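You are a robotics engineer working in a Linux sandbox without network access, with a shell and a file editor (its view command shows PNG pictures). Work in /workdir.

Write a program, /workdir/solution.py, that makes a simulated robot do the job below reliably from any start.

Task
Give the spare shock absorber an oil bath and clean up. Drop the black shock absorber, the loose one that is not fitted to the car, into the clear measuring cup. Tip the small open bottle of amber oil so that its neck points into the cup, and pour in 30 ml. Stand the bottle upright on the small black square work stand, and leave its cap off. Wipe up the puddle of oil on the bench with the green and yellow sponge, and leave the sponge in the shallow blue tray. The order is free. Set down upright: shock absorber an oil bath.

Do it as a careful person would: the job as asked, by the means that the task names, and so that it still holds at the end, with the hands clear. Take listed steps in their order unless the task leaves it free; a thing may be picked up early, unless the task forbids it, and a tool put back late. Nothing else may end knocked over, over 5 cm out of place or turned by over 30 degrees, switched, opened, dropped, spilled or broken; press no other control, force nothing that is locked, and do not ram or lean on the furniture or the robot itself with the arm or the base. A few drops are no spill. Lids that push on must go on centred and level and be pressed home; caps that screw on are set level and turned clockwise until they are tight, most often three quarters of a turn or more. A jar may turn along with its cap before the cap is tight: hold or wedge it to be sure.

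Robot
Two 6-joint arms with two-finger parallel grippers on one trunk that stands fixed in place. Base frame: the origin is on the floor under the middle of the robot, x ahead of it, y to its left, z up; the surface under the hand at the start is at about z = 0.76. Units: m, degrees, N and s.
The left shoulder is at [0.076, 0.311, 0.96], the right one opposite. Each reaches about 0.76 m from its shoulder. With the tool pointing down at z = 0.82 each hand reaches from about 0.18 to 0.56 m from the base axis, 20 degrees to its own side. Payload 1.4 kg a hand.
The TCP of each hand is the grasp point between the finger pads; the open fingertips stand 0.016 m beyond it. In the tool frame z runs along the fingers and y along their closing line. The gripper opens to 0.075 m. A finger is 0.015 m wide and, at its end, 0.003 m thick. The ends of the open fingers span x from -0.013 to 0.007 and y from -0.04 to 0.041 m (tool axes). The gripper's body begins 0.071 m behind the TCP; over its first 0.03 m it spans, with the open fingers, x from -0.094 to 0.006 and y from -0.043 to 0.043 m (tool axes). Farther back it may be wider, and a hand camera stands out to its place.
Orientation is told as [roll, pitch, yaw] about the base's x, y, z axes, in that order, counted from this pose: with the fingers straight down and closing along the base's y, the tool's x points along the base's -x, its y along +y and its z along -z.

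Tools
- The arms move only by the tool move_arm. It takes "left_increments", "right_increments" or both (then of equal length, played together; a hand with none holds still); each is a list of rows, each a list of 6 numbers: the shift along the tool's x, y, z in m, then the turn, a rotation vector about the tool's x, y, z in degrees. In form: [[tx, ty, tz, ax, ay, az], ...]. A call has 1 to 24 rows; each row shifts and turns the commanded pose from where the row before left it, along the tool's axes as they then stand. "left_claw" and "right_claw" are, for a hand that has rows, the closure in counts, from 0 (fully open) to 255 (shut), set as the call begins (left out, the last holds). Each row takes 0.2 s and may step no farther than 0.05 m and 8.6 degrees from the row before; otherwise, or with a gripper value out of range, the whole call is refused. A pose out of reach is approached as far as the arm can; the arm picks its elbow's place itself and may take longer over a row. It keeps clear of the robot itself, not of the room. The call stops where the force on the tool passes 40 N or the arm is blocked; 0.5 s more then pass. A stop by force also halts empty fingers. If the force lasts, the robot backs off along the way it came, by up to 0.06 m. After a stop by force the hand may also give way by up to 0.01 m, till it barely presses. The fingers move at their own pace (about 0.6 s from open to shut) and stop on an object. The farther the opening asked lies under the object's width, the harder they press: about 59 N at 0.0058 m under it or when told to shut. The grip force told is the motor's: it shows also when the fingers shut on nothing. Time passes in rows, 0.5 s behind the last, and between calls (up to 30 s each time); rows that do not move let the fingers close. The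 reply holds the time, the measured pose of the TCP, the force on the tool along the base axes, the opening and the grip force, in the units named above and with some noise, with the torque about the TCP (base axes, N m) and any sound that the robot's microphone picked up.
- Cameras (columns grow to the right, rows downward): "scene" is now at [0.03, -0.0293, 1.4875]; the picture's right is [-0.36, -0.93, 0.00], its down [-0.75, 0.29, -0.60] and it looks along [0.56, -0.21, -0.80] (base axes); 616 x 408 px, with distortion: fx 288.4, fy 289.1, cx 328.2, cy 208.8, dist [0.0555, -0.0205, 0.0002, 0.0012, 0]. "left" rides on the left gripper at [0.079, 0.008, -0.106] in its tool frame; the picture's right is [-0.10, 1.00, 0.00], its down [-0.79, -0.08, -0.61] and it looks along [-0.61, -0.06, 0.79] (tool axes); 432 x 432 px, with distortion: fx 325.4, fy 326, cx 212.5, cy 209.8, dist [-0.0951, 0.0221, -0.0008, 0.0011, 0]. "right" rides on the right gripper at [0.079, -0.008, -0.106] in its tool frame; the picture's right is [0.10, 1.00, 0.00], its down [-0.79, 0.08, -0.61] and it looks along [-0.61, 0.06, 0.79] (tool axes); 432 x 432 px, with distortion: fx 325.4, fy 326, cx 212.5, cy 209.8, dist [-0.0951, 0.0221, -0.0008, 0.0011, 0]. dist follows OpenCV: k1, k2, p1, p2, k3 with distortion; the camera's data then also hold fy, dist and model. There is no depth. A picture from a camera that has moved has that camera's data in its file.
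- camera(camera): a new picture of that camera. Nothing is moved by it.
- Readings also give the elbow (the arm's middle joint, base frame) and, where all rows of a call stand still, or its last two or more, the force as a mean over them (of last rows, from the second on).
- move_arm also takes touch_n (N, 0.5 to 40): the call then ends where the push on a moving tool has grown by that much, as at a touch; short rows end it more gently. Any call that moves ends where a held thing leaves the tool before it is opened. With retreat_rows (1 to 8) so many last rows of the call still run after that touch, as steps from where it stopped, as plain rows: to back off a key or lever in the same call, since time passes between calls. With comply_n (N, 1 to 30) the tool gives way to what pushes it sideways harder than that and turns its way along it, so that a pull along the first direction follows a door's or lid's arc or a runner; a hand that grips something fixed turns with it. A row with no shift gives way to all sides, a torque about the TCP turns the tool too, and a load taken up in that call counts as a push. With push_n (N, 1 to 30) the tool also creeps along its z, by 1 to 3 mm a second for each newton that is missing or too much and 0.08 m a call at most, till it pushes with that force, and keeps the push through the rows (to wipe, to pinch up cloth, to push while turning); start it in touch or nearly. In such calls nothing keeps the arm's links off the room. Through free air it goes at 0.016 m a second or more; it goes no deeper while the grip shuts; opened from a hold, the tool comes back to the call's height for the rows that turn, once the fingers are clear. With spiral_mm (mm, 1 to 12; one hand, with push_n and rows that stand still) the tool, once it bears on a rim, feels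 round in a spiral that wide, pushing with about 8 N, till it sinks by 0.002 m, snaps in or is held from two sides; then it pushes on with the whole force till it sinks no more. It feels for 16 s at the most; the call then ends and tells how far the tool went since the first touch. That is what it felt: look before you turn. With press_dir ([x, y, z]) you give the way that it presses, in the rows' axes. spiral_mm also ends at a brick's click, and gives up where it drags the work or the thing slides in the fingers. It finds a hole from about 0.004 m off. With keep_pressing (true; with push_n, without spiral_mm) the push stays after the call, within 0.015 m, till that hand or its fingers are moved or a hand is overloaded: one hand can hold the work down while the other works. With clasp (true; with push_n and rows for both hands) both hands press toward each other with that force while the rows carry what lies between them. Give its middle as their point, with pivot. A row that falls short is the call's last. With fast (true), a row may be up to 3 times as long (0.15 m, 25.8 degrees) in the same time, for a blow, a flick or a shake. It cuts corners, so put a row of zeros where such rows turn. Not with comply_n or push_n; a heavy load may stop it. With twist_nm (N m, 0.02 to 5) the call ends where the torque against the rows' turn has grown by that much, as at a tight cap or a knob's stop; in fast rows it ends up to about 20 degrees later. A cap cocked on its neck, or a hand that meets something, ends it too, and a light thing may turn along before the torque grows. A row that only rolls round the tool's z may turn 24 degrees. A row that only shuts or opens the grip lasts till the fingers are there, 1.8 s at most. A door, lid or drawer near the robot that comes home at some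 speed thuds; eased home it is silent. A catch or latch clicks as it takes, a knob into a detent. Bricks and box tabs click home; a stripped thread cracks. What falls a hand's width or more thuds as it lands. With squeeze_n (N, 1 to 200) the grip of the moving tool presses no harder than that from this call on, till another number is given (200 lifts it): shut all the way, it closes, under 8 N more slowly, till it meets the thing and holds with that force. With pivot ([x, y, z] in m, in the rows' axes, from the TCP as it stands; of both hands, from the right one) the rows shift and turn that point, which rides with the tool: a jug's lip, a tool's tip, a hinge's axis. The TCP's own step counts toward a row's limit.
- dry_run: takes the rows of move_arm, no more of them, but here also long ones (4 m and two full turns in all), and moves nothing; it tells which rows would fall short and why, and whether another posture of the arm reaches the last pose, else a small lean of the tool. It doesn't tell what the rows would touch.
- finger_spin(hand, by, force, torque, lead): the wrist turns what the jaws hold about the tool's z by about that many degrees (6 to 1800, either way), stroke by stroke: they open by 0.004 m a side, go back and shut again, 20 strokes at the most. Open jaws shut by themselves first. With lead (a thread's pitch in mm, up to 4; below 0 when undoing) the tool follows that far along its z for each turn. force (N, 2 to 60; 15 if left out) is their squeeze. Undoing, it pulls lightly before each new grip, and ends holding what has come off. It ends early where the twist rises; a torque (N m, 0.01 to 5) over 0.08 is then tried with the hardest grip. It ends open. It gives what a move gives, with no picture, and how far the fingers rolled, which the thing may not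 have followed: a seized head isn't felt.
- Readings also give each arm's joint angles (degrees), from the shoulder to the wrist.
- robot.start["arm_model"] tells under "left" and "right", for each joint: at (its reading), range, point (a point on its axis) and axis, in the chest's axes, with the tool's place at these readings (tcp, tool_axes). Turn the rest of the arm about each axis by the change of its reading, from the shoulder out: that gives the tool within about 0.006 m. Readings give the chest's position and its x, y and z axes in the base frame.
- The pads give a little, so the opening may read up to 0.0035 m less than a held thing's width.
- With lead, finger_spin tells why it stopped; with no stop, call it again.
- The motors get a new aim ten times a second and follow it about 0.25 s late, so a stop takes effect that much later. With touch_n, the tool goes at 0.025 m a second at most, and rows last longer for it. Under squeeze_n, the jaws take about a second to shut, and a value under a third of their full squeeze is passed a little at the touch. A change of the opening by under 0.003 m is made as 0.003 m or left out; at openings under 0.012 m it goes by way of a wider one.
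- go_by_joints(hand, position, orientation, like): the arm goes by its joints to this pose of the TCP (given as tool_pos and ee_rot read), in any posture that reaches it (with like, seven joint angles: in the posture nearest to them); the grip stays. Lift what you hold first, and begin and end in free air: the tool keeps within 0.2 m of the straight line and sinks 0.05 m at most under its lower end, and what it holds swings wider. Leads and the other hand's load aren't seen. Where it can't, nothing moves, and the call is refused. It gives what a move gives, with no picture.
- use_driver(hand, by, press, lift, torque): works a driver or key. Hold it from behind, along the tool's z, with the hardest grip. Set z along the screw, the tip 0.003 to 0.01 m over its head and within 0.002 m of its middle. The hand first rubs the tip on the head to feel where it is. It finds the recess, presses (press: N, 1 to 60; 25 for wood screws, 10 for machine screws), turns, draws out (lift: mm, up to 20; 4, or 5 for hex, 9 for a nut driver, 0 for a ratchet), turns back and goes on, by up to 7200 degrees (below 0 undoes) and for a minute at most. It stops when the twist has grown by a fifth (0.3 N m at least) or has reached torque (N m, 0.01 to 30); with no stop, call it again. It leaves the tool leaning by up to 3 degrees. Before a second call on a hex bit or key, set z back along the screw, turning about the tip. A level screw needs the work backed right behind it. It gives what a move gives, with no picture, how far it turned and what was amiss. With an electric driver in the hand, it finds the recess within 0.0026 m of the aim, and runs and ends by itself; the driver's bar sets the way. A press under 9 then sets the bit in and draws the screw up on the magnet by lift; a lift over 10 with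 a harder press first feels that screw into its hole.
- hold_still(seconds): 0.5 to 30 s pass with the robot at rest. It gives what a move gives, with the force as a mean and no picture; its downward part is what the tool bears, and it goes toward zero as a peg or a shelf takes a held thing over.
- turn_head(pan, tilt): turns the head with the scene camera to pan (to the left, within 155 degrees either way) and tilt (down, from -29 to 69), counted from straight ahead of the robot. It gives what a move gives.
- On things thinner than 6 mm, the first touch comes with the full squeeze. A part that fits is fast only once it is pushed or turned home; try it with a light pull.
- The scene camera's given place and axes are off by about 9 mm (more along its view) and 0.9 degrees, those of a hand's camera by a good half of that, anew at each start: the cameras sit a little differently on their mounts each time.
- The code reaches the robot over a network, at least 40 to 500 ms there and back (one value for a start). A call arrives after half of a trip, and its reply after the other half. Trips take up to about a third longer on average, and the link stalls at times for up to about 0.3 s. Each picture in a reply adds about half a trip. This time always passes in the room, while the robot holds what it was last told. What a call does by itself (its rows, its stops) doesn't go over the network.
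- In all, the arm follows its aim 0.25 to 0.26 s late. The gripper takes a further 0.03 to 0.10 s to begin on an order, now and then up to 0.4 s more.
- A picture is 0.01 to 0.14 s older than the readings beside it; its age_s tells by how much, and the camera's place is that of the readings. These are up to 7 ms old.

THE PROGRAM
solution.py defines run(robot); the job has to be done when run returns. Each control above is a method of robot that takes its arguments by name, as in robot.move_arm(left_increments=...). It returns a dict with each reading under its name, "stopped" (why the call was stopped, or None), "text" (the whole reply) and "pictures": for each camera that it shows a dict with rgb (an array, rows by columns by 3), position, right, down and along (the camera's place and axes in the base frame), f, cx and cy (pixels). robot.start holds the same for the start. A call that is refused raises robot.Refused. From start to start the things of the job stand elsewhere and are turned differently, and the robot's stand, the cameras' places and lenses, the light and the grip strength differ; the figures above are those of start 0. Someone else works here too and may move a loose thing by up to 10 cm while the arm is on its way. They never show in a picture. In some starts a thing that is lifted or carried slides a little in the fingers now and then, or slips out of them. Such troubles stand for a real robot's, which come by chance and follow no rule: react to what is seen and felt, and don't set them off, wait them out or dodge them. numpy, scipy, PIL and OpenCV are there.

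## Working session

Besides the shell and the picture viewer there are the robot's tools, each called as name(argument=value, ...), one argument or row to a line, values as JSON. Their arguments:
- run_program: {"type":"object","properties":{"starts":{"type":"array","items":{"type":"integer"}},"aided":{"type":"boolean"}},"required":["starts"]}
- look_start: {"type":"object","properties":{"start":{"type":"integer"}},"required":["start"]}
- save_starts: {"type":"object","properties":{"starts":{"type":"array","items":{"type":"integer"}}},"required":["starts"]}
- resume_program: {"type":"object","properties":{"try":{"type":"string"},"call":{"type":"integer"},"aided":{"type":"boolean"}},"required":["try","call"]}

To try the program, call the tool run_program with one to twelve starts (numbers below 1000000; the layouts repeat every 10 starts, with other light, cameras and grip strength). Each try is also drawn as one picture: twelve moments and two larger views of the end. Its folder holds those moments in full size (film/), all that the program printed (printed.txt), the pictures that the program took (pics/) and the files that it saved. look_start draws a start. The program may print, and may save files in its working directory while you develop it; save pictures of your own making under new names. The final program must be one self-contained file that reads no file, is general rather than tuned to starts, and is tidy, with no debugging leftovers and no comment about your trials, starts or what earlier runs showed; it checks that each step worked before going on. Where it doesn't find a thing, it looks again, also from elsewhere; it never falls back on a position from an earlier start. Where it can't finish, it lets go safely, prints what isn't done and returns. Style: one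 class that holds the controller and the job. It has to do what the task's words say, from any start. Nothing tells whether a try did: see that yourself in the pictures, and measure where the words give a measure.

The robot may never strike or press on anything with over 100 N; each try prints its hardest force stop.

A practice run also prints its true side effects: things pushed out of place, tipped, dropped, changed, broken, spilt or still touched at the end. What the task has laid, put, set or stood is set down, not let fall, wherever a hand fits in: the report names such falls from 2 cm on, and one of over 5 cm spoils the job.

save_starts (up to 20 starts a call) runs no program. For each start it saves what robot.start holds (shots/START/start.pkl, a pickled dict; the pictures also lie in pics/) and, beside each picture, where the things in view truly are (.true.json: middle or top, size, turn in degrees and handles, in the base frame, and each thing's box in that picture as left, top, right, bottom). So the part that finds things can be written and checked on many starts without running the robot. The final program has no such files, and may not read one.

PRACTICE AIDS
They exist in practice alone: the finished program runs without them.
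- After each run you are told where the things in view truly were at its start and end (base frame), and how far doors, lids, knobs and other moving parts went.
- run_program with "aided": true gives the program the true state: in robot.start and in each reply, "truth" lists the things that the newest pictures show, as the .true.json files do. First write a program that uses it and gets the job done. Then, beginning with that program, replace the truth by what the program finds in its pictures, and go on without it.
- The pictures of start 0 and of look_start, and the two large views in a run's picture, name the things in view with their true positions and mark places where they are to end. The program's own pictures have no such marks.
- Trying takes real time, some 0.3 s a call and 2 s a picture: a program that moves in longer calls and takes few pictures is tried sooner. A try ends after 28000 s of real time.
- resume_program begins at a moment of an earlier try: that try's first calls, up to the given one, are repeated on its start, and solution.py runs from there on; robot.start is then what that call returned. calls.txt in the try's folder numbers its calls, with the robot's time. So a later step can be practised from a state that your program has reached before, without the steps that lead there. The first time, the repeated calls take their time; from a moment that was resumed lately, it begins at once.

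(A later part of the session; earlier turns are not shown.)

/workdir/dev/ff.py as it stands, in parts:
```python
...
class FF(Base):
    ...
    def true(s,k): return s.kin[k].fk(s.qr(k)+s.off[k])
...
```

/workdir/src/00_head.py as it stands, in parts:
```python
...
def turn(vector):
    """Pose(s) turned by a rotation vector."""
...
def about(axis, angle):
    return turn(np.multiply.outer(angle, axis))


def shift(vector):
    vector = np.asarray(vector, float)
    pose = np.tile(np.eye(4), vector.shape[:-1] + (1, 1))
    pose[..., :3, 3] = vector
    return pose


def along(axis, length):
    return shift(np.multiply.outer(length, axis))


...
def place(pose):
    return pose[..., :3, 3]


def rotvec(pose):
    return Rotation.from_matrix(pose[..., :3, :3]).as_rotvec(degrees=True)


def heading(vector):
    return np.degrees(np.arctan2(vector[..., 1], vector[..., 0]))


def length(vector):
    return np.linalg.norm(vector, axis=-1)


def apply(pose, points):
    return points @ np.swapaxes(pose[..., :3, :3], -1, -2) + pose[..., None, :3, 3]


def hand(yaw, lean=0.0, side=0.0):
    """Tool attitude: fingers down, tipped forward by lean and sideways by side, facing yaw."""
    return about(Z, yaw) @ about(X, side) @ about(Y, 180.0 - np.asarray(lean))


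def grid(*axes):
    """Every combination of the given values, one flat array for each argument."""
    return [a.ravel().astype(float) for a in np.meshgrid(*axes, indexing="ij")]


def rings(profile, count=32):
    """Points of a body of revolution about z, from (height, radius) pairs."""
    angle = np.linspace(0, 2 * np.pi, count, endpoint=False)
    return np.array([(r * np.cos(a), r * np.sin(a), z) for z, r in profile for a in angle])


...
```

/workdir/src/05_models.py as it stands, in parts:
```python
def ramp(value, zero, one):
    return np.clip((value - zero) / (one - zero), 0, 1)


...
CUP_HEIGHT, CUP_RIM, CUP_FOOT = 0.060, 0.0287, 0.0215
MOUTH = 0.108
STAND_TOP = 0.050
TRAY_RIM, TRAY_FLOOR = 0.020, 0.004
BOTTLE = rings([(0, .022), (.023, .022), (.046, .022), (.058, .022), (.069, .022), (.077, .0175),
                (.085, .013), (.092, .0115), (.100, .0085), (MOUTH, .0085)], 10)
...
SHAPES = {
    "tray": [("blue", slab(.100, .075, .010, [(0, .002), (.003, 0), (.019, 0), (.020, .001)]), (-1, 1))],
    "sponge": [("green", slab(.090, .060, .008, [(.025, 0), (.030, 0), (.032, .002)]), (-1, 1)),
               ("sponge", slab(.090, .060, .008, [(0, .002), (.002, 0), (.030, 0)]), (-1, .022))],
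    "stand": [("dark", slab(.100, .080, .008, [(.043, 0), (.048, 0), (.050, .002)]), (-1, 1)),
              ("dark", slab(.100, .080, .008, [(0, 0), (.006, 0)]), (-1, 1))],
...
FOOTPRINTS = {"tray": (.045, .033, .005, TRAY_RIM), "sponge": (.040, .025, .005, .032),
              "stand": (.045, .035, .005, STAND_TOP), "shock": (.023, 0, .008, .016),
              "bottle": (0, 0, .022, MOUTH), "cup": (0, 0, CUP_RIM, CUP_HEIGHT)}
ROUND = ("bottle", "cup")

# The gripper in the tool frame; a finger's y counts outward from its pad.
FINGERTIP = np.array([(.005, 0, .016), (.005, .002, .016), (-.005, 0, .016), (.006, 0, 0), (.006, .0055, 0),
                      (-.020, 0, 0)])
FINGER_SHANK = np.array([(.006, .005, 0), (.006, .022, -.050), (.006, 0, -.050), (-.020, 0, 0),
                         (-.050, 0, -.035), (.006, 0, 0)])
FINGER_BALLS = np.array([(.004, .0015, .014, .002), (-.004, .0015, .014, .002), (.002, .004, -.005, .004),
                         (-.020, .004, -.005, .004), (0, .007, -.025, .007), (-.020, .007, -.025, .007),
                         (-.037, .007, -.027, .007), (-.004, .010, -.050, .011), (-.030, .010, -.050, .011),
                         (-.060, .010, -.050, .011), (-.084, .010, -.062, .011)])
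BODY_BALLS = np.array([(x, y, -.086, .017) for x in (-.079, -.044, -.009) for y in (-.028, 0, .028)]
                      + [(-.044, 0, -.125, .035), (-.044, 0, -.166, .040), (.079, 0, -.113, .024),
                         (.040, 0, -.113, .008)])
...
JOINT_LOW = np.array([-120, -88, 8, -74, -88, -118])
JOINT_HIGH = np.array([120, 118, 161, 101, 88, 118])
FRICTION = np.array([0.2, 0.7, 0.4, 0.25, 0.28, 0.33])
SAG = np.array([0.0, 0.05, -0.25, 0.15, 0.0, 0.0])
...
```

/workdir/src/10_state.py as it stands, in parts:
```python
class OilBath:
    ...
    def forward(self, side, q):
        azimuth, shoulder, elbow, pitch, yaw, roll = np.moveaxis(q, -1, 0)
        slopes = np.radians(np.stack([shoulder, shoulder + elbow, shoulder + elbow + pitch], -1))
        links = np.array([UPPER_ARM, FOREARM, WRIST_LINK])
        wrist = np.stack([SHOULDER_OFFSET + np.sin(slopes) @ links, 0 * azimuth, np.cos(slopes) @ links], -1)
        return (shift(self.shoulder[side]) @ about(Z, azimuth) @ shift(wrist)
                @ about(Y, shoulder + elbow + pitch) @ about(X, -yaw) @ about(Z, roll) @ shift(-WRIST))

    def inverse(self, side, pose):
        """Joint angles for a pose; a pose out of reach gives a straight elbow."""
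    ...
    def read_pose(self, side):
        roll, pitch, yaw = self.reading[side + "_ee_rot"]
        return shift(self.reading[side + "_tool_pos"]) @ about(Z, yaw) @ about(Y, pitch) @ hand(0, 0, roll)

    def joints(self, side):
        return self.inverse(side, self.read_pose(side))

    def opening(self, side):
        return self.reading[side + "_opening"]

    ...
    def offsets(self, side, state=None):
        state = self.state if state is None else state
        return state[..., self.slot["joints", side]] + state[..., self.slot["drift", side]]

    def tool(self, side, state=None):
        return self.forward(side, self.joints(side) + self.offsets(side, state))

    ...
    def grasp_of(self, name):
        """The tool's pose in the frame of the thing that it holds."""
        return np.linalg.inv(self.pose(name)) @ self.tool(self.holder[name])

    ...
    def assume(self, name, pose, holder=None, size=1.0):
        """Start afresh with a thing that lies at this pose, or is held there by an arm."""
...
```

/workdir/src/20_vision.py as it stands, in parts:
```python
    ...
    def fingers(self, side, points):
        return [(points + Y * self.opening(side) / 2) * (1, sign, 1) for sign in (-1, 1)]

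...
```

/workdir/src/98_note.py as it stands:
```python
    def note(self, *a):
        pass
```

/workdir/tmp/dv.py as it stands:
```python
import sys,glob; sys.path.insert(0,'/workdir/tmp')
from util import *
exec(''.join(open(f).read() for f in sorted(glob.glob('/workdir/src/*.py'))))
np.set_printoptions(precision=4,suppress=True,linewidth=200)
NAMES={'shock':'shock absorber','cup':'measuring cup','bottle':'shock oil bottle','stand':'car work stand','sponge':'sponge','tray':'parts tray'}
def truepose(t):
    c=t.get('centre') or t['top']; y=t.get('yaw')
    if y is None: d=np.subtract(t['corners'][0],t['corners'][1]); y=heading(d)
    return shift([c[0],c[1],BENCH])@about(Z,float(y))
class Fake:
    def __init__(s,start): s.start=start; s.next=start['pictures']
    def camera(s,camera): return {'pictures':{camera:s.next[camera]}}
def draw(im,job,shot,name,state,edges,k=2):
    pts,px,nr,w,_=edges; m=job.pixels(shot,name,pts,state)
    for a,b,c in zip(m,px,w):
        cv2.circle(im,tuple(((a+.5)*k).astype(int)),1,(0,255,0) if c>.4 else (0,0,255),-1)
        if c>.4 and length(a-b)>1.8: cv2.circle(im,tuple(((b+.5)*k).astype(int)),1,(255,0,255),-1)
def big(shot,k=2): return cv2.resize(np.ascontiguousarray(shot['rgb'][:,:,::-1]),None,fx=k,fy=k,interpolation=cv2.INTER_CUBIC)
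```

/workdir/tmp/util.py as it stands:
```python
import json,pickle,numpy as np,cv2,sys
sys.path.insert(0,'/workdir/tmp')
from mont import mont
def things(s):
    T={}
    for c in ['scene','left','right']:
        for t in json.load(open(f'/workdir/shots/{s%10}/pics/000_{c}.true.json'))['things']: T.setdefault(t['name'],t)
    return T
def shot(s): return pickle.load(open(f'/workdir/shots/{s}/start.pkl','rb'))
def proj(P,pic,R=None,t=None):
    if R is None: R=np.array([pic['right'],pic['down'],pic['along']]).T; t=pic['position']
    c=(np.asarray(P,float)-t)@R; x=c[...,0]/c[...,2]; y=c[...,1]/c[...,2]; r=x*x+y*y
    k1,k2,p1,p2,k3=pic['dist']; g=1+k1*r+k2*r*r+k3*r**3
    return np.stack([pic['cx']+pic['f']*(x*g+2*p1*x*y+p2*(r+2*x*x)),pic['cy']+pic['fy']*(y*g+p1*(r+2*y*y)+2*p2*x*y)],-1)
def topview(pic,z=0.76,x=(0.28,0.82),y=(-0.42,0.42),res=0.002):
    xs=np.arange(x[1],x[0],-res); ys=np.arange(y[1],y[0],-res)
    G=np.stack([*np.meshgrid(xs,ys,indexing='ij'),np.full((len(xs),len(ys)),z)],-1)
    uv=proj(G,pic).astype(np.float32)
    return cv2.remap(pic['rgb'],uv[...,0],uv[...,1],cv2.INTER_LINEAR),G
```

```bash
cd /workdir; cat > src/30_motion.py <<'E'
    # ---------------------------------------------------------------- motion

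    def load(self, side):
        return next((name for name, holder in self.holder.items() if holder == side), None)

    def send(self, side, poses, **options):
        """Play poses in the robot's own reckoning, one row each."""
        for first in range(0, len(poses), 24):
            part = poses[first:first + 24]
            steps = np.linalg.inv(np.r_[[self.command[side]], part[:-1]]) @ part
            rows = np.c_[place(steps), rotvec(steps)].tolist()
            self.reading = self.robot.move_arm(**{side + "_increments": rows}, **options)
            self.command[side] = part[-1]
            self.note("sent", side, part)
            stopped, name = self.reading["stopped"], self.load(side)
            if stopped:
                self.command[side] = self.read_pose(side)
            if name and (self.opening(side) < GRIPS[name][0] or "left the tool" in (stopped or "")):
                self.set_free(name)
                raise RuntimeError(f"the {name} slipped from the fingers")
            if stopped:
                raise RuntimeError(f"the {side} arm was stopped: {stopped}")

    def grip(self, side, opening, squeeze=200):
        claw = int(np.clip(255 * (1 - opening / OPEN), 0, 255))
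        self.send(side, self.command[side][None], squeeze_n=squeeze, **{side + "_claw": claw})

    def drive(self, side, postures, rest=1):
        """Play true joint angles, one row each, leading each joint by what its friction holds back."""
        q = self.joints(side)
        sag = SAG + (self.load(side) == "bottle") * BOTTLE_SAG
        lead = np.clip(self.inverse(side, self.command[side]) - q, sag - 3 * FRICTION, sag + 3 * FRICTION)
        rows = []
        for aim in postures - self.offsets(side):
            step, q = aim - q, aim
            lead = np.where(step > 0, np.maximum(lead, np.minimum(lead + 5 * step, sag + FRICTION)),
                            np.minimum(lead, np.maximum(lead + 5 * step, sag - FRICTION)))
            rows.append(np.clip(q + lead, JOINT_LOW - (0, 0, 6, 0, 0, 0), JOINT_HIGH))
        poses = [self.command[side]]
        for pose in self.forward(side, np.array(rows + rows[-1:] * rest)):
            step = np.linalg.inv(poses[-1]) @ pose
            poses.extend(self.line(poses[-1], pose, 1 + int(max(length(place(step)) / .049, length(rotvec(step)) / 8.5))))
        self.send(side, np.array(poses[1:]))

    @staticmethod
    def line(start, goal, count=12):
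        share = np.arange(1, count + 1)[:, None] / count
        return (shift(share * (place(goal) - place(start))) @ start
                @ turn(share * rotvec(np.linalg.inv(start) @ goal)))

    def follow(self, side, path, pace=1.0):
        """Move through a dense run of poses, starting and ending gently."""
        path = np.r_[[self.tool(side)], path]
        postures = np.clip(self.inverse(side, path), JOINT_LOW - (0, 0, 4, 0, 0, 0), JOINT_HIGH)
        steps = np.linalg.inv(path[:-1]) @ path[1:]
        rows = np.max([length(place(steps)) / .036, length(rotvec(steps)) / 6.3,
                       np.abs(np.diff(postures, axis=0)).max(1) / 9], axis=0) / pace
        run = np.r_[0, np.cumsum(rows + 1e-6)]
        clock = np.linspace(0, 1, int(run[-1]) + 3)[1:]
        at = run[-1] * (clock - 0.25 * np.sin(2 * np.pi * clock) / (2 * np.pi))
        self.drive(side, np.stack([np.interp(at, run, joint) for joint in postures.T], -1))
        if length(place(self.tool(side)) - place(path[-1])) > 0.03:
            raise RuntimeError(f"the {side} arm was held back")

    def move(self, side, goal, pace=0.5):
        self.follow(side, self.line(self.tool(side), goal), pace)

    def settle(self, side, goal, within=0.0015):
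        for _ in range(4):
            if length(place(self.tool(side)) - place(goal)) < within:
                break
            self.drive(side, self.inverse(side, goal)[None])

    def travel(self, side, goal):
        """Go to a pose in free air, over whatever stands on the way."""
        start, name = self.tool(side), self.load(side)
        if name == "bottle":
            path = np.r_[[start], self.line(start, goal, 30)]
        else:
            path = self.forward(side, np.linspace(self.inverse(side, start), self.inverse(side, goal), 31))
        balls = self.balls(self.opening(side), name)
        lowest = (apply(path, balls[:, :3])[..., 2] - balls[:, 3]).min(1) - BENCH
        need = 0.02 - np.minimum(self.room(path, balls, beside=0.02), lowest - 0.02)
        apart = length(place(path)[:, None, :2] - place(path)[None, :, :2])
        raised = self.eased(side, along(Z, np.maximum((need - apart).max(1), 0)) @ path)
        self.follow(side, np.r_[self.line(start, raised[0], 3), raised[1:], self.line(raised[-1], goal, 3)],
                    0.7 if name == "bottle" else 1.0)

    def eased(self, side, poses):
        """The poses, with the fingers tipped outward as far as it takes to bring them within reach."""
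        outward = about(Z, heading(place(poses) - self.shoulder[side]))[..., :3, 1]
        tips = np.multiply.outer(np.arange(0, -31, -1.5), outward)
        options = shift(place(poses)) @ turn(tips) @ shift(-place(poses)) @ poses
        reached = self.inverse(side, options)[..., 2] > JOINT_LOW[2] + 8
        return np.take_along_axis(options, reached.argmax(0)[None, ..., None, None], 0)[0]

    def park(self, side):
        goal = shift([0.25, 0.5 if side == "left" else -0.5, 1.03]) @ hand(0)
        if self.load(side) == "bottle":
            goal = shift([0.42, 0.50, 0.95]) @ about(Z, 25.0) @ self.grasp_of("bottle")
        if length(place(self.tool(side)) - place(goal)) > 0.04:
            self.travel(side, goal)

    def rise(self, side, height):
        self.move(side, self.eased(side, along(Z, height) @ self.tool(side)))

E
cat > src/40_plan.py <<'E'
    # ---------------------------------------------------------------- planning

    def balls(self, opening, name=None, grasp=None):
        """The gripper and what it holds, as balls (x, y, z, radius) in the tool frame."""
        finger = FINGER_BALLS + (0, opening / 2, 0, 0)
        balls = np.r_[finger, finger * (1, -1, 1, 1), BODY_BALLS]
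        if name:
            points = BOTTLE if name == "bottle" else np.concatenate([part[1][::4] for part in SHAPES[name]])
            points = apply(np.linalg.inv(self.grasp_of(name) if grasp is None else grasp), points)
            balls = np.r_[balls, np.c_[points, np.zeros(len(points))]]
        return balls

    def room(self, poses, balls, skip=(), beside=0.008, hollow=None):
        """How far the balls could sink at each pose before they came near a thing on the bench."""
        centres = apply(poses, balls[:, :3])
        room = np.full(centres.shape[:-1], 0.2)
        for name, (long, wide, rounding, height) in FOOTPRINTS.items():
            if name in self.anchor and name not in skip and name not in self.holder:
                local = apply(np.linalg.inv(self.pose(name)), centres)
                aside = length(np.maximum(np.abs(local[..., :2]) - (long, wide), 0)) - rounding
                aside = (np.abs(aside) if name == hollow else aside) - balls[:, 3] - beside
                room = np.minimum(room, local[..., 2] - balls[:, 3] - height + 3 * np.maximum(aside, 0))
        return room.min(-1)

    def strain(self, side, poses, balls=None, skip=()):
        """The cost of poses for being near the joints' limits or near other things."""
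        slack = self.slack(side, poses)
        cost = 10 * ramp(slack, 15, 0) ** 2 + NEVER * (slack < 0)
        if balls is not None:
            room = self.room(poses, balls, skip)
            cost = cost + 15 * ramp(room, 0.035, 0) ** 2 + NEVER * (room < 0)
        return cost

    @staticmethod
    def cheapest(cost, purpose):
        if not np.min(cost) < NEVER:
            raise RuntimeError(f"there is no free way to {purpose}")
        return np.unravel_index(np.argmin(cost), np.shape(cost))

    def spot(self, name):
        return place(self.pose(name))

    def viewpoint(self, side, target, distance, swing=0.0):
        """A pose that points the fingers at a target from a distance, as steeply as reach allows."""
        yaw, lean = grid(np.arange(-20, 21, 10), np.arange(5, 60, 5))
        poses = (shift(target) @ hand(heading(target - self.shoulder[side]) + swing + yaw, lean)
                 @ along(Z, -distance))
        cost = self.strain(side, poses, self.balls(OPEN, self.load(side))) + 0.1 * lean + 0.1 * np.abs(yaw)
        return poses[self.cheapest(cost, "look at the bench")]

    def plan_bottle(self):
        """Tool poses in the bottle's frame: two to look from, then the grasp."""
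        bottle = self.pose("bottle")
        yaw, lean, rise = grid(np.arange(-100, 61, 5), [60, 63], [0.03, 0.055])
        grasps = along(Z, 0.055 + 0.001 * (lean - 60)) @ hand(0, lean)
        backs = [shift(share * (np.outer(rise, Z) - 0.065 * X)) for share in (1, 0.45, 0)]
        ways = about(Z, yaw)[:, None] @ np.stack([back @ grasps for back in backs], 1)
        ways = np.linalg.inv(bottle) @ shift(place(bottle)) @ ways
        cost = (self.strain("left", bottle @ ways, self.balls(OPEN), ["bottle"]).max(1)
                + self.stand_options(grasps[:, None])[1].min(1) + (lean - 60) + 60 * rise
                + 0.03 * np.abs(yaw - heading(place(bottle) - self.shoulder["left"])))
        return ways[self.cheapest(cost, "take the bottle")]

    def stand_options(self, grasp):
        """Tool poses that stand the held bottle on the work stand, and their costs."""
        stand = self.spot("stand")
        yaw, short = grid(np.arange(-50, 51, 10), [0, 0.007, 0.014])
        facing = about(Z, heading(stand - self.shoulder["left"]))
        poses = shift(stand + Z * STAND_TOP) @ facing @ along(X, -short) @ about(Z, yaw) @ grasp
        cost = sum(self.strain("left", pose, self.balls(OPEN), ["stand", "bottle"])
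                   for pose in (poses, along(Z, 0.03) @ poses, poses @ along(Z, -0.06)))
        return poses, cost + 0.03 * np.abs(yaw) + 300 * short

    def pouring(self, azimuth, spin, tilts):
        """Tool poses that tip the held bottle toward an azimuth, its mouth low over the cup."""
        poses = (shift(self.spot("cup") + Z * CUP_HEIGHT) @ about(Z, azimuth) @ along(X, -0.004)
                 @ about(Y, tilts) @ about(Z, -spin) @ along(Z, -MOUTH) @ self.grasp_of("bottle"))
        balls = self.balls(self.opening("left"), "bottle")
        lowest = (apply(poses, balls[:, :3])[..., 2] - balls[:, 3]).min(-1) - BENCH
        lift = np.maximum(0.009 - self.room(poses, balls), 0.03 + 0.05 * ramp(tilts, 55, READY) - lowest)
        return along(Z, lift) @ poses, lift

    def plan_pour(self):
        """Which way to tip the bottle, and from where the right hand's camera watches the cup."""
        cup = self.spot("cup")
        azimuth, spin = grid(np.arange(-180, 180, 15), np.arange(-60, 61, 15))
        poses, lift = self.pouring(azimuth[:, None], spin[:, None], np.array([READY, 55, 70, 85, 100, DEEPEST]))
        pour_cost = self.strain("left", poses).max(1) + 400 * lift[:, 2:].mean(1)
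        pours = np.argsort(pour_cost)[:16]
        pourer = self.balls(self.opening("left"), "bottle")
        centres = apply(poses[pours], pourer[:, :3])

        bearing, distance, slope = grid(np.arange(10, 131, 10), [.24, .28, .33, .38], [16, 21, 27])
        sights = shift(cup + Z * 0.02) @ about(Z, bearing) @ about(Y, slope)
        watches = (shift(place(sights @ along(X, -distance))) @ hand(bearing, 68 - slope)
                   @ shift(-place(self.mount["right"])))
        rays = np.stack(grid(np.arange(-.16, .07, .02), [-.02, 0, .02], [0], [.004]), -1)
        watch_cost = (self.strain("right", watches, self.balls(OPEN)) + 40 * distance + 0.15 * slope
                      + 8 * ramp(self.room(sights, rays[rays[:, 0] > 0], ["cup", "shock"]), 0, -.02)
                      + 30 * ramp(self.room(sights, rays[rays[:, 0] < 0], ["cup"]), .02, 0))
        views = np.argsort(watch_cost)[:40]

        def gap(mine, radii, theirs):
            apart = length(theirs[:, None, :, :, None] - mine[None, :, None, None])
            return (apart - pourer[:, 3, None] - radii).min((2, 3, 4))

        watcher = np.r_[self.balls(OPEN)[[0, 11]], BODY_BALLS[[0, 2, 6, 8, 9, 10, 11]]]
        spacing = gap(apply(watches[views], watcher[:, :3]), watcher[:, 3], centres)
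        sight = gap(apply(sights[views], rays[1::3, :3]), 0.0, centres[:, 2:])
        cost = (pour_cost[pours, None] + watch_cost[views] + 30 * ramp(sight, .03, .01)
                + 15 * ramp(spacing, .11, .07) + NEVER * (spacing < .06))
        i, j = self.cheapest(cost, "pour")
        self.note("pour plan", azimuth[pours[i]], spin[pours[i]], lift[pours[i]], bearing[views[j]], distance[views[j]], slope[views[j]], spacing[i, j], sight[i, j], cost[i, j])
        return azimuth[pours[i]], spin[pours[i]], watches[views[j]]

    def from_above(self, name, grasps, cost):
        """The cheapest of these grasps, after two poses to look from on the way along the fingers."""
        side, pose = ARM[name], self.pose(name)
        ways = self.eased(side, pose @ grasps[:, None] @ along(Z, [-0.11, -0.05, 0]))
        ways[:, 2] = pose @ grasps
        cost = cost + self.strain(side, ways, self.balls(GRIPS[name][2]), [name]).max(1)
        return np.linalg.inv(pose) @ ways[self.cheapest(cost, f"take the {name}")]

    def plan_shock(self):
        """The shock is taken near its far end, so that tipping the hand forward hangs it upright."""
        lean, side = grid(np.arange(-25, 36, 10), np.arange(-20, 21, 10))
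        lowest = 0.006 * np.abs(np.sin(np.radians(lean))) + 0.012 * np.abs(np.sin(np.radians(side)))
        grasps = shift(np.outer(0.002 + lowest, Z) + 0.016 * X) @ hand(0, lean, side) @ along(Z, -0.016)
        cost = self.bath_options(grasps[:, None])[1].min(1) + 0.4 * np.abs(side) + 0.1 * np.abs(lean)
        return self.from_above("shock", np.r_[grasps, about(Z, 180.0) @ grasps], np.r_[cost, cost])

    def bath_options(self, grasp):
        """Tool poses that hang the held shock low in the cup, and their costs."""
        azimuth, tilt = grid(np.arange(-120, 121, 15), [5, 12, 20, 28, 36])
        poses = (shift(self.spot("cup")) @ about(Z, azimuth) @ along(X, -0.02 * np.sin(np.radians(tilt)))
                 @ about(Y, tilt - 90) @ shift([0.0305, 0, -0.008]) @ grasp)
        balls = self.balls(GRIPS["shock"][2] - 0.012)
        lift = np.maximum(0.006 - self.room(poses, balls, ["shock"], 0.004, hollow="cup"), 0.008)
        poses = along(Z, lift) @ poses
        lowest = (apply(poses, balls[:, :3])[..., 2] - balls[:, 3]).min(-1) - BENCH
        cost = self.strain("left", poses) + self.strain("left", along(Z, 0.06) @ poses)
        return poses, cost + 500 * lift + 0.15 * np.abs(tilt - 12) + 20 * ramp(lowest, 0.04, 0.015) + NEVER * (lowest < 0.012)

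    def plan_sponge(self):
        lean, side = grid(np.arange(-10, 41, 10), np.arange(-15, 16, 5))
        grasps = along(Z, 0.013) @ hand(0, lean, side) @ along(Z, -0.014)
        cost = self.tray_options(grasps[:, None])[1].min(1) + 0.5 * np.abs(side) + 0.15 * np.abs(lean - 10)
        return self.from_above("sponge", np.r_[grasps, about(Z, 180.0) @ grasps], np.r_[cost, cost])

    def tray_options(self, grasp):
        """Tool poses that lay the held sponge on the tray's floor, and their costs."""
        flip, roll, pitch = grid([0, 180], np.arange(-15, 16, 2.5), [0, 5, 10])
        lift = TRAY_FLOOR + 0.03 * np.abs(np.sin(np.radians(roll))) + 0.045 * np.sin(np.radians(pitch))
        poses = (self.pose("tray") @ along(Z, lift + 0.012) @ about(Z, flip) @ about(X, roll) @ about(Y, -pitch)
                 @ along(Z, -0.012) @ grasp)
        cost = self.strain("right", along(Z, 0.025) @ poses, self.balls(OPEN), ["tray", "sponge"])
        return poses, cost + 0.7 * np.abs(roll) + 1.5 * pitch

    def plan_stroke(self, puddle):
        """Tool poses along a stroke of the held sponge across the puddle."""
        yaw, half, offset = grid(np.arange(-180, 180, 15), [0.04, 0.028, 0.016], [-0.6, 0, 0.6])
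        local = apply(about(Z, -yaw), puddle)
        middle, extent = (local.max(1) + local.min(1)) / 2, np.ptp(local, axis=1)
        across = half[:, None] * (offset[:, None] + np.linspace(-1, 1, 5))
        poses = (about(Z, yaw) @ shift(middle))[:, None] @ along(Y, across) @ self.grasp_of("sponge")
        missed = np.maximum(extent[:, 0] - 0.07, 0) + np.maximum(extent[:, 1] / 2 - 0.02 - half * (1 - np.abs(offset)), 0)
        cost = (self.strain("right", poses, self.balls(self.opening("right"), "sponge")).max(1)
                + 300 * missed - 100 * half + 2 * np.abs(offset)
                + 0.01 * np.abs(self.inverse("right", poses[:, 2])[:, 5]))
        return poses[self.cheapest(cost, "wipe")]

E
python - <<'E'
import re
s=open('/workdir/src/05_models.py').read()
s=s.replace('ROUND = ("bottle", "cup")\n','''ROUND = ("bottle", "cup")
ARM = {"bottle": "left", "shock": "left", "sponge": "right"}
# Least and greatest opening of a good hold, opening on the way there, opening asked, squeeze in N.
GRIPS = {"bottle": (.034, .048, OPEN, 0, 25), "shock": (.006, .021, .040, 0, 20),
         "sponge": (.020, .050, OPEN, .040, 200)}

DOSE = 30.0
READY, DEEPEST = 35.0, 108.0
NEVER = 1000.0
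''')
s=s.replace('DRIFT =','BOTTLE_SAG = np.array([0.0, -0.3, -0.2, -0.2, 0.0, 0.0])\nDRIFT =')
open('/workdir/src/05_models.py','w').write(s)
E
cat > tmp/t2.py <<'E'
exec(open('tmp/dv.py').read())
import time
def layout(n):
    T={}
    for m in range(n,60,10):
      for c in ['scene','left','right']:
        for t in json.load(open(f'/workdir/shots/{m}/pics/000_{c}.true.json'))['things']: T.setdefault(t['name'],t)
    return {k:truepose(T[v]) for k,v in NAMES.items()}
def desc(T):
    z=T[:3,2]; y=T[:3,1]; yaw=heading(y)-90; L=about(Z,-yaw)@T
    return f"y{(yaw+180)%360-180:.0f} l{np.degrees(np.arctan2(L[0,2],np.hypot(L[1,2],L[2,2]))):.0f} s{np.degrees(np.arcsin(y[2])):.0f}"
def sethold(job,name,T,side):
    q=job.inverse(side,T); r=Rotation.from_matrix((T@about(Y,180.))[:3,:3]).as_euler('xyz',degrees=True)
    job.reading=dict(job.reading,**{side+'_tool_pos':place(T),side+'_ee_rot':r,side+'_opening':{'bottle':.043,'shock':.015,'sponge':.04}[name]})
    P=job.pose(name); yaw=heading(T[:3,1])-90
    if name=='bottle': P=shift(place(P))@about(Z,yaw)
    elif P[:3,1]@T[:3,1]<0: P=P@about(Z,180.)
    job.assume(name,P,side)
for n in range(10):
    job=OilBath(Fake(shot(n))); t=time.time()
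    for k,v in layout(n).items(): job.assume(k,v)
    job.note=lambda k,*a: print('   ',k,*[np.round(x,3) for x in a])
    T=job.pose('bottle')@job.plan_bottle()[-1]; sethold(job,'bottle',T,'left'); job.plan_pour(); P,c=job.stand_options(job.grasp_of('bottle'))
    o=[n,'bottle',desc(T),'stand',round(c.min(),1)]; job.assume('bottle',job.pose('stand')@along(Z,.05))
    T=job.pose('shock')@job.plan_shock()[-1]; sethold(job,'shock',T,'left'); g=job.grasp_of('shock'); P,c=job.bath_options(g); i=c.argmin(); S=P[i]@np.linalg.inv(g)
    o+=['| shock',desc(T),'in',desc(P[i]),'tilt',round(np.degrees(np.arccos(S[2,0]))),'tip',round((apply(S,np.array([[-.0305,0,.008]]))[0,2]-BENCH)*1000),round(c[i],1)]
    job.holder.clear(); del job.anchor['shock']
    T=job.pose('sponge')@job.plan_sponge()[-1]; sethold(job,'sponge',T,'right'); P,c=job.tray_options(job.grasp_of('sponge')); i=c.argmin()
    o+=['| sponge',desc(T),'tray',desc(P[i]),round(c[i],1)]
    pud=job.spot('stand')+[-.18,-.055,0]+rings([(0,1)],12)*[.03,.036,0]; W=job.plan_stroke(pud); o+=['wipe',desc(W[0]),round(length(place(W[0])-place(W[-1])),3),f'{time.time()-t:.1f}s']
    print(*o)
E
python tmp/t2.py
```

```text
    pour plan -120.0 -30.0 [0.121 0.062 0.043 0.033 0.028 0.031] 100.0 0.33 16.0 0.104 0.054 31.497
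0 bottle y-35 l60 s0 stand 0.9 | shock y-152 l-25 s0 in y45 l53 s0 tilt 12 tip 13 6.3 | sponge y-6 l10 s0 tray y76 l10 s-0 0.0 wipe y45 l10 s-0 0.08 1.0s
    pour plan 75.0 0.0 [0.121 0.056 0.043 0.029 0.018 0.017] 10.0 0.28 16.0 0.073 0.047 38.178Traceback (most recent call last):
  File "/workdir/tmp/t2.py", line 30, in <module>
    pud=job.spot('stand')+[-.18,-.055,0]+rings([(0,1)],12)*[.03,.036,0]; W=job.plan_stroke(pud); o+=['wipe',desc(W[0]),round(length(place(W[0])-place(W[-1])),3),f'{time.time()-t:.1f}s']
                                                                           ~~~~~~~~~~~~~~~^^^^^
  File "<string>", line 799, in plan_stroke
  File "<string>", line 666, in cheapest
RuntimeError: there is no free way to wipe
```

```bash
cd /workdir; python - <<'E'
s=open('src/40_plan.py').read()
s=s.replace('''        room = np.full(centres.shape[:-1], 0.2)
''','''        room = centres[..., 2] - balls[:, 3] - TRUNK_TOP + 3 * np.maximum(centres[..., 0] - balls[:, 3] - TRUNK_FRONT, 0)
''')
s=s.replace('''        cost = self.tray_options(grasps[:, None])[1].min(1) + 0.5 * np.abs(side) + 0.15 * np.abs(lean - 10)
''','''        wipes = shift(self.puddle.mean(0)) @ about(Z, np.arange(-90, 136, 15)) @ along(Y, [[-0.04], [0.04]])
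        cost = (self.tray_options(grasps[:, None])[1].min(1) + 0.5 * np.abs(side) + 0.15 * np.abs(lean - 15)
                + np.sort(self.strain("right", wipes @ grasps[:, None, None]).max(1))[:, :4].mean(1) / 100)
''')
open('src/40_plan.py','w').write(s)
s=open('src/05_models.py').read()
s=s.replace('WRIST = ','TRUNK_FRONT, TRUNK_TOP = 0.17, 0.93\nWRIST = ')
open('src/05_models.py','w').write(s)
s=open('tmp/t2.py').read()
s=s.replace("    T=job.pose('sponge')@","    job.puddle=job.spot('stand')+[-.18,-.055,0]+rings([(0,1)],12)*[.03,.036,0]\n    T=job.pose('sponge')@")
open('tmp/t2.py','w').write(s)
E
python tmp/t2.py
```

```text
    pour plan -120.0 -30.0 [0.121 0.062 0.043 0.033 0.028 0.031] 100.0 0.33 16.0 0.104 0.054 31.497
0 bottle y-35 l60 s0 stand 0.9 | shock y-152 l-15 s0 in y15 l55 s0 tilt 20 tip 16 9.1 | sponge y-6 l20 s0 tray y76 l20 s0 0.0 wipe y45 l20 s0 0.08 0.9s
    pour plan 45.0 15.0 [0.121 0.055 0.042 0.029 0.02  0.023] 110.0 0.28 16.0 0.072 0.048 40.053
1 bottle y-30 l60 s0 stand 0.0 | shock y31 l5 s0 in y-75 l59 s-0 tilt 36 tip 35 21.2 | sponge y108 l30 s5 tray y-51 l30 s8 1.8 wipe y30 l30 s5 0.08 0.7s
    pour plan 90.0 15.0 [0.121 0.055 0.042 0.029 0.02  0.023] 20.0 0.33 16.0 0.108 0.041 27.824
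2 bottle y-30 l60 s0 stand 0.0 | shock y-7 l5 s0 in y-30 l59 s0 tilt 36 tip 35 21.2 | sponge y99 l20 s0 tray y-51 l20 s-0 0.0 wipe y45 l20 s-0 0.08 0.6s
    pour plan 75.0 0.0 [0.121 0.056 0.043 0.029 0.018 0.017] 20.0 0.28 16.0 0.065 0.043 39.607
3 bottle y20 l60 s0 stand 0.0 | shock y-72 l-5 s0 in y-15 l57 s-0 tilt 28 tip 25 15.0 | sponge y-47 l20 s0 tray y13 l20 s-0 0.0 wipe y45 l20 s-0 0.08 0.7s
    pour plan -120.0 -45.0 [0.121 0.065 0.045 0.038 0.037 0.041] 80.0 0.28 16.0 0.064 0.049 46.999
4 bottle y-30 l60 s0 stand 4.8 | shock y20 l-5 s-20 in y-33 l58 s-9 tilt 28 tip 28 16.4 | sponge y90 l20 s-15 tray y110 l20 s-15 0.0 wipe y45 l20 s-15 0.08 0.7s
    pour plan -75.0 -30.0 [0.121 0.062 0.043 0.033 0.028 0.031] 20.0 0.38 16.0 0.132 0.04 31.214
5 bottle y-25 l60 s0 stand 0.0 | shock y-126 l-25 s0 in y-15 l53 s-0 tilt 12 tip 13 6.3 | sponge y-49 l40 s5 tray y-16 l40 s5 0.0 wipe y45 l40 s5 0.08 0.6s
    pour plan -105.0 -45.0 [0.121 0.065 0.045 0.038 0.037 0.041] 90.0 0.28 16.0 0.062 0.047 44.702
6 bottle y-20 l60 s0 stand 0.5 | shock y-9 l5 s0 in y-30 l59 s-0 tilt 36 tip 35 21.2 | sponge y-50 l40 s0 tray y38 l40 s0 0.0 wipe y30 l40 s0 0.08 0.7s
    pour plan -120.0 -30.0 [0.121 0.062 0.043 0.033 0.028 0.031] 100.0 0.28 16.0 0.062 0.054 42.214
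7 bottle y-50 l60 s0 stand 0.9 | shock y-127 l-25 s0 in y-30 l53 s-0 tilt 12 tip 13 6.3 | sponge y-40 l20 s0 tray y72 l20 s0 0.0 wipe y45 l20 s0 0.08 0.9s
    pour plan -90.0 0.0 [0.121 0.056 0.043 0.029 0.018 0.017] 20.0 0.28 16.0 0.064 0.04 40.656
8 bottle y-30 l60 s0 stand 0.3 | shock y-100 l-25 s0 in y-60 l53 s-0 tilt 12 tip 13 6.3 | sponge y119 l20 s0 tray y23 l20 s0 0.0 wipe y45 l20 s0 0.08 0.7s
    pour plan 90.0 15.0 [0.121 0.055 0.042 0.029 0.02  0.023] 10.0 0.28 16.0 0.07 0.041 40.53
9 bottle y0 l60 s0 stand 0.0 | shock y-36 l5 s0 in y-15 l59 s0 tilt 36 tip 35 21.2 | sponge y106 l20 s0 tray y67 l20 s0 0.0 wipe y30 l20 s0 0.08 0.7s
```

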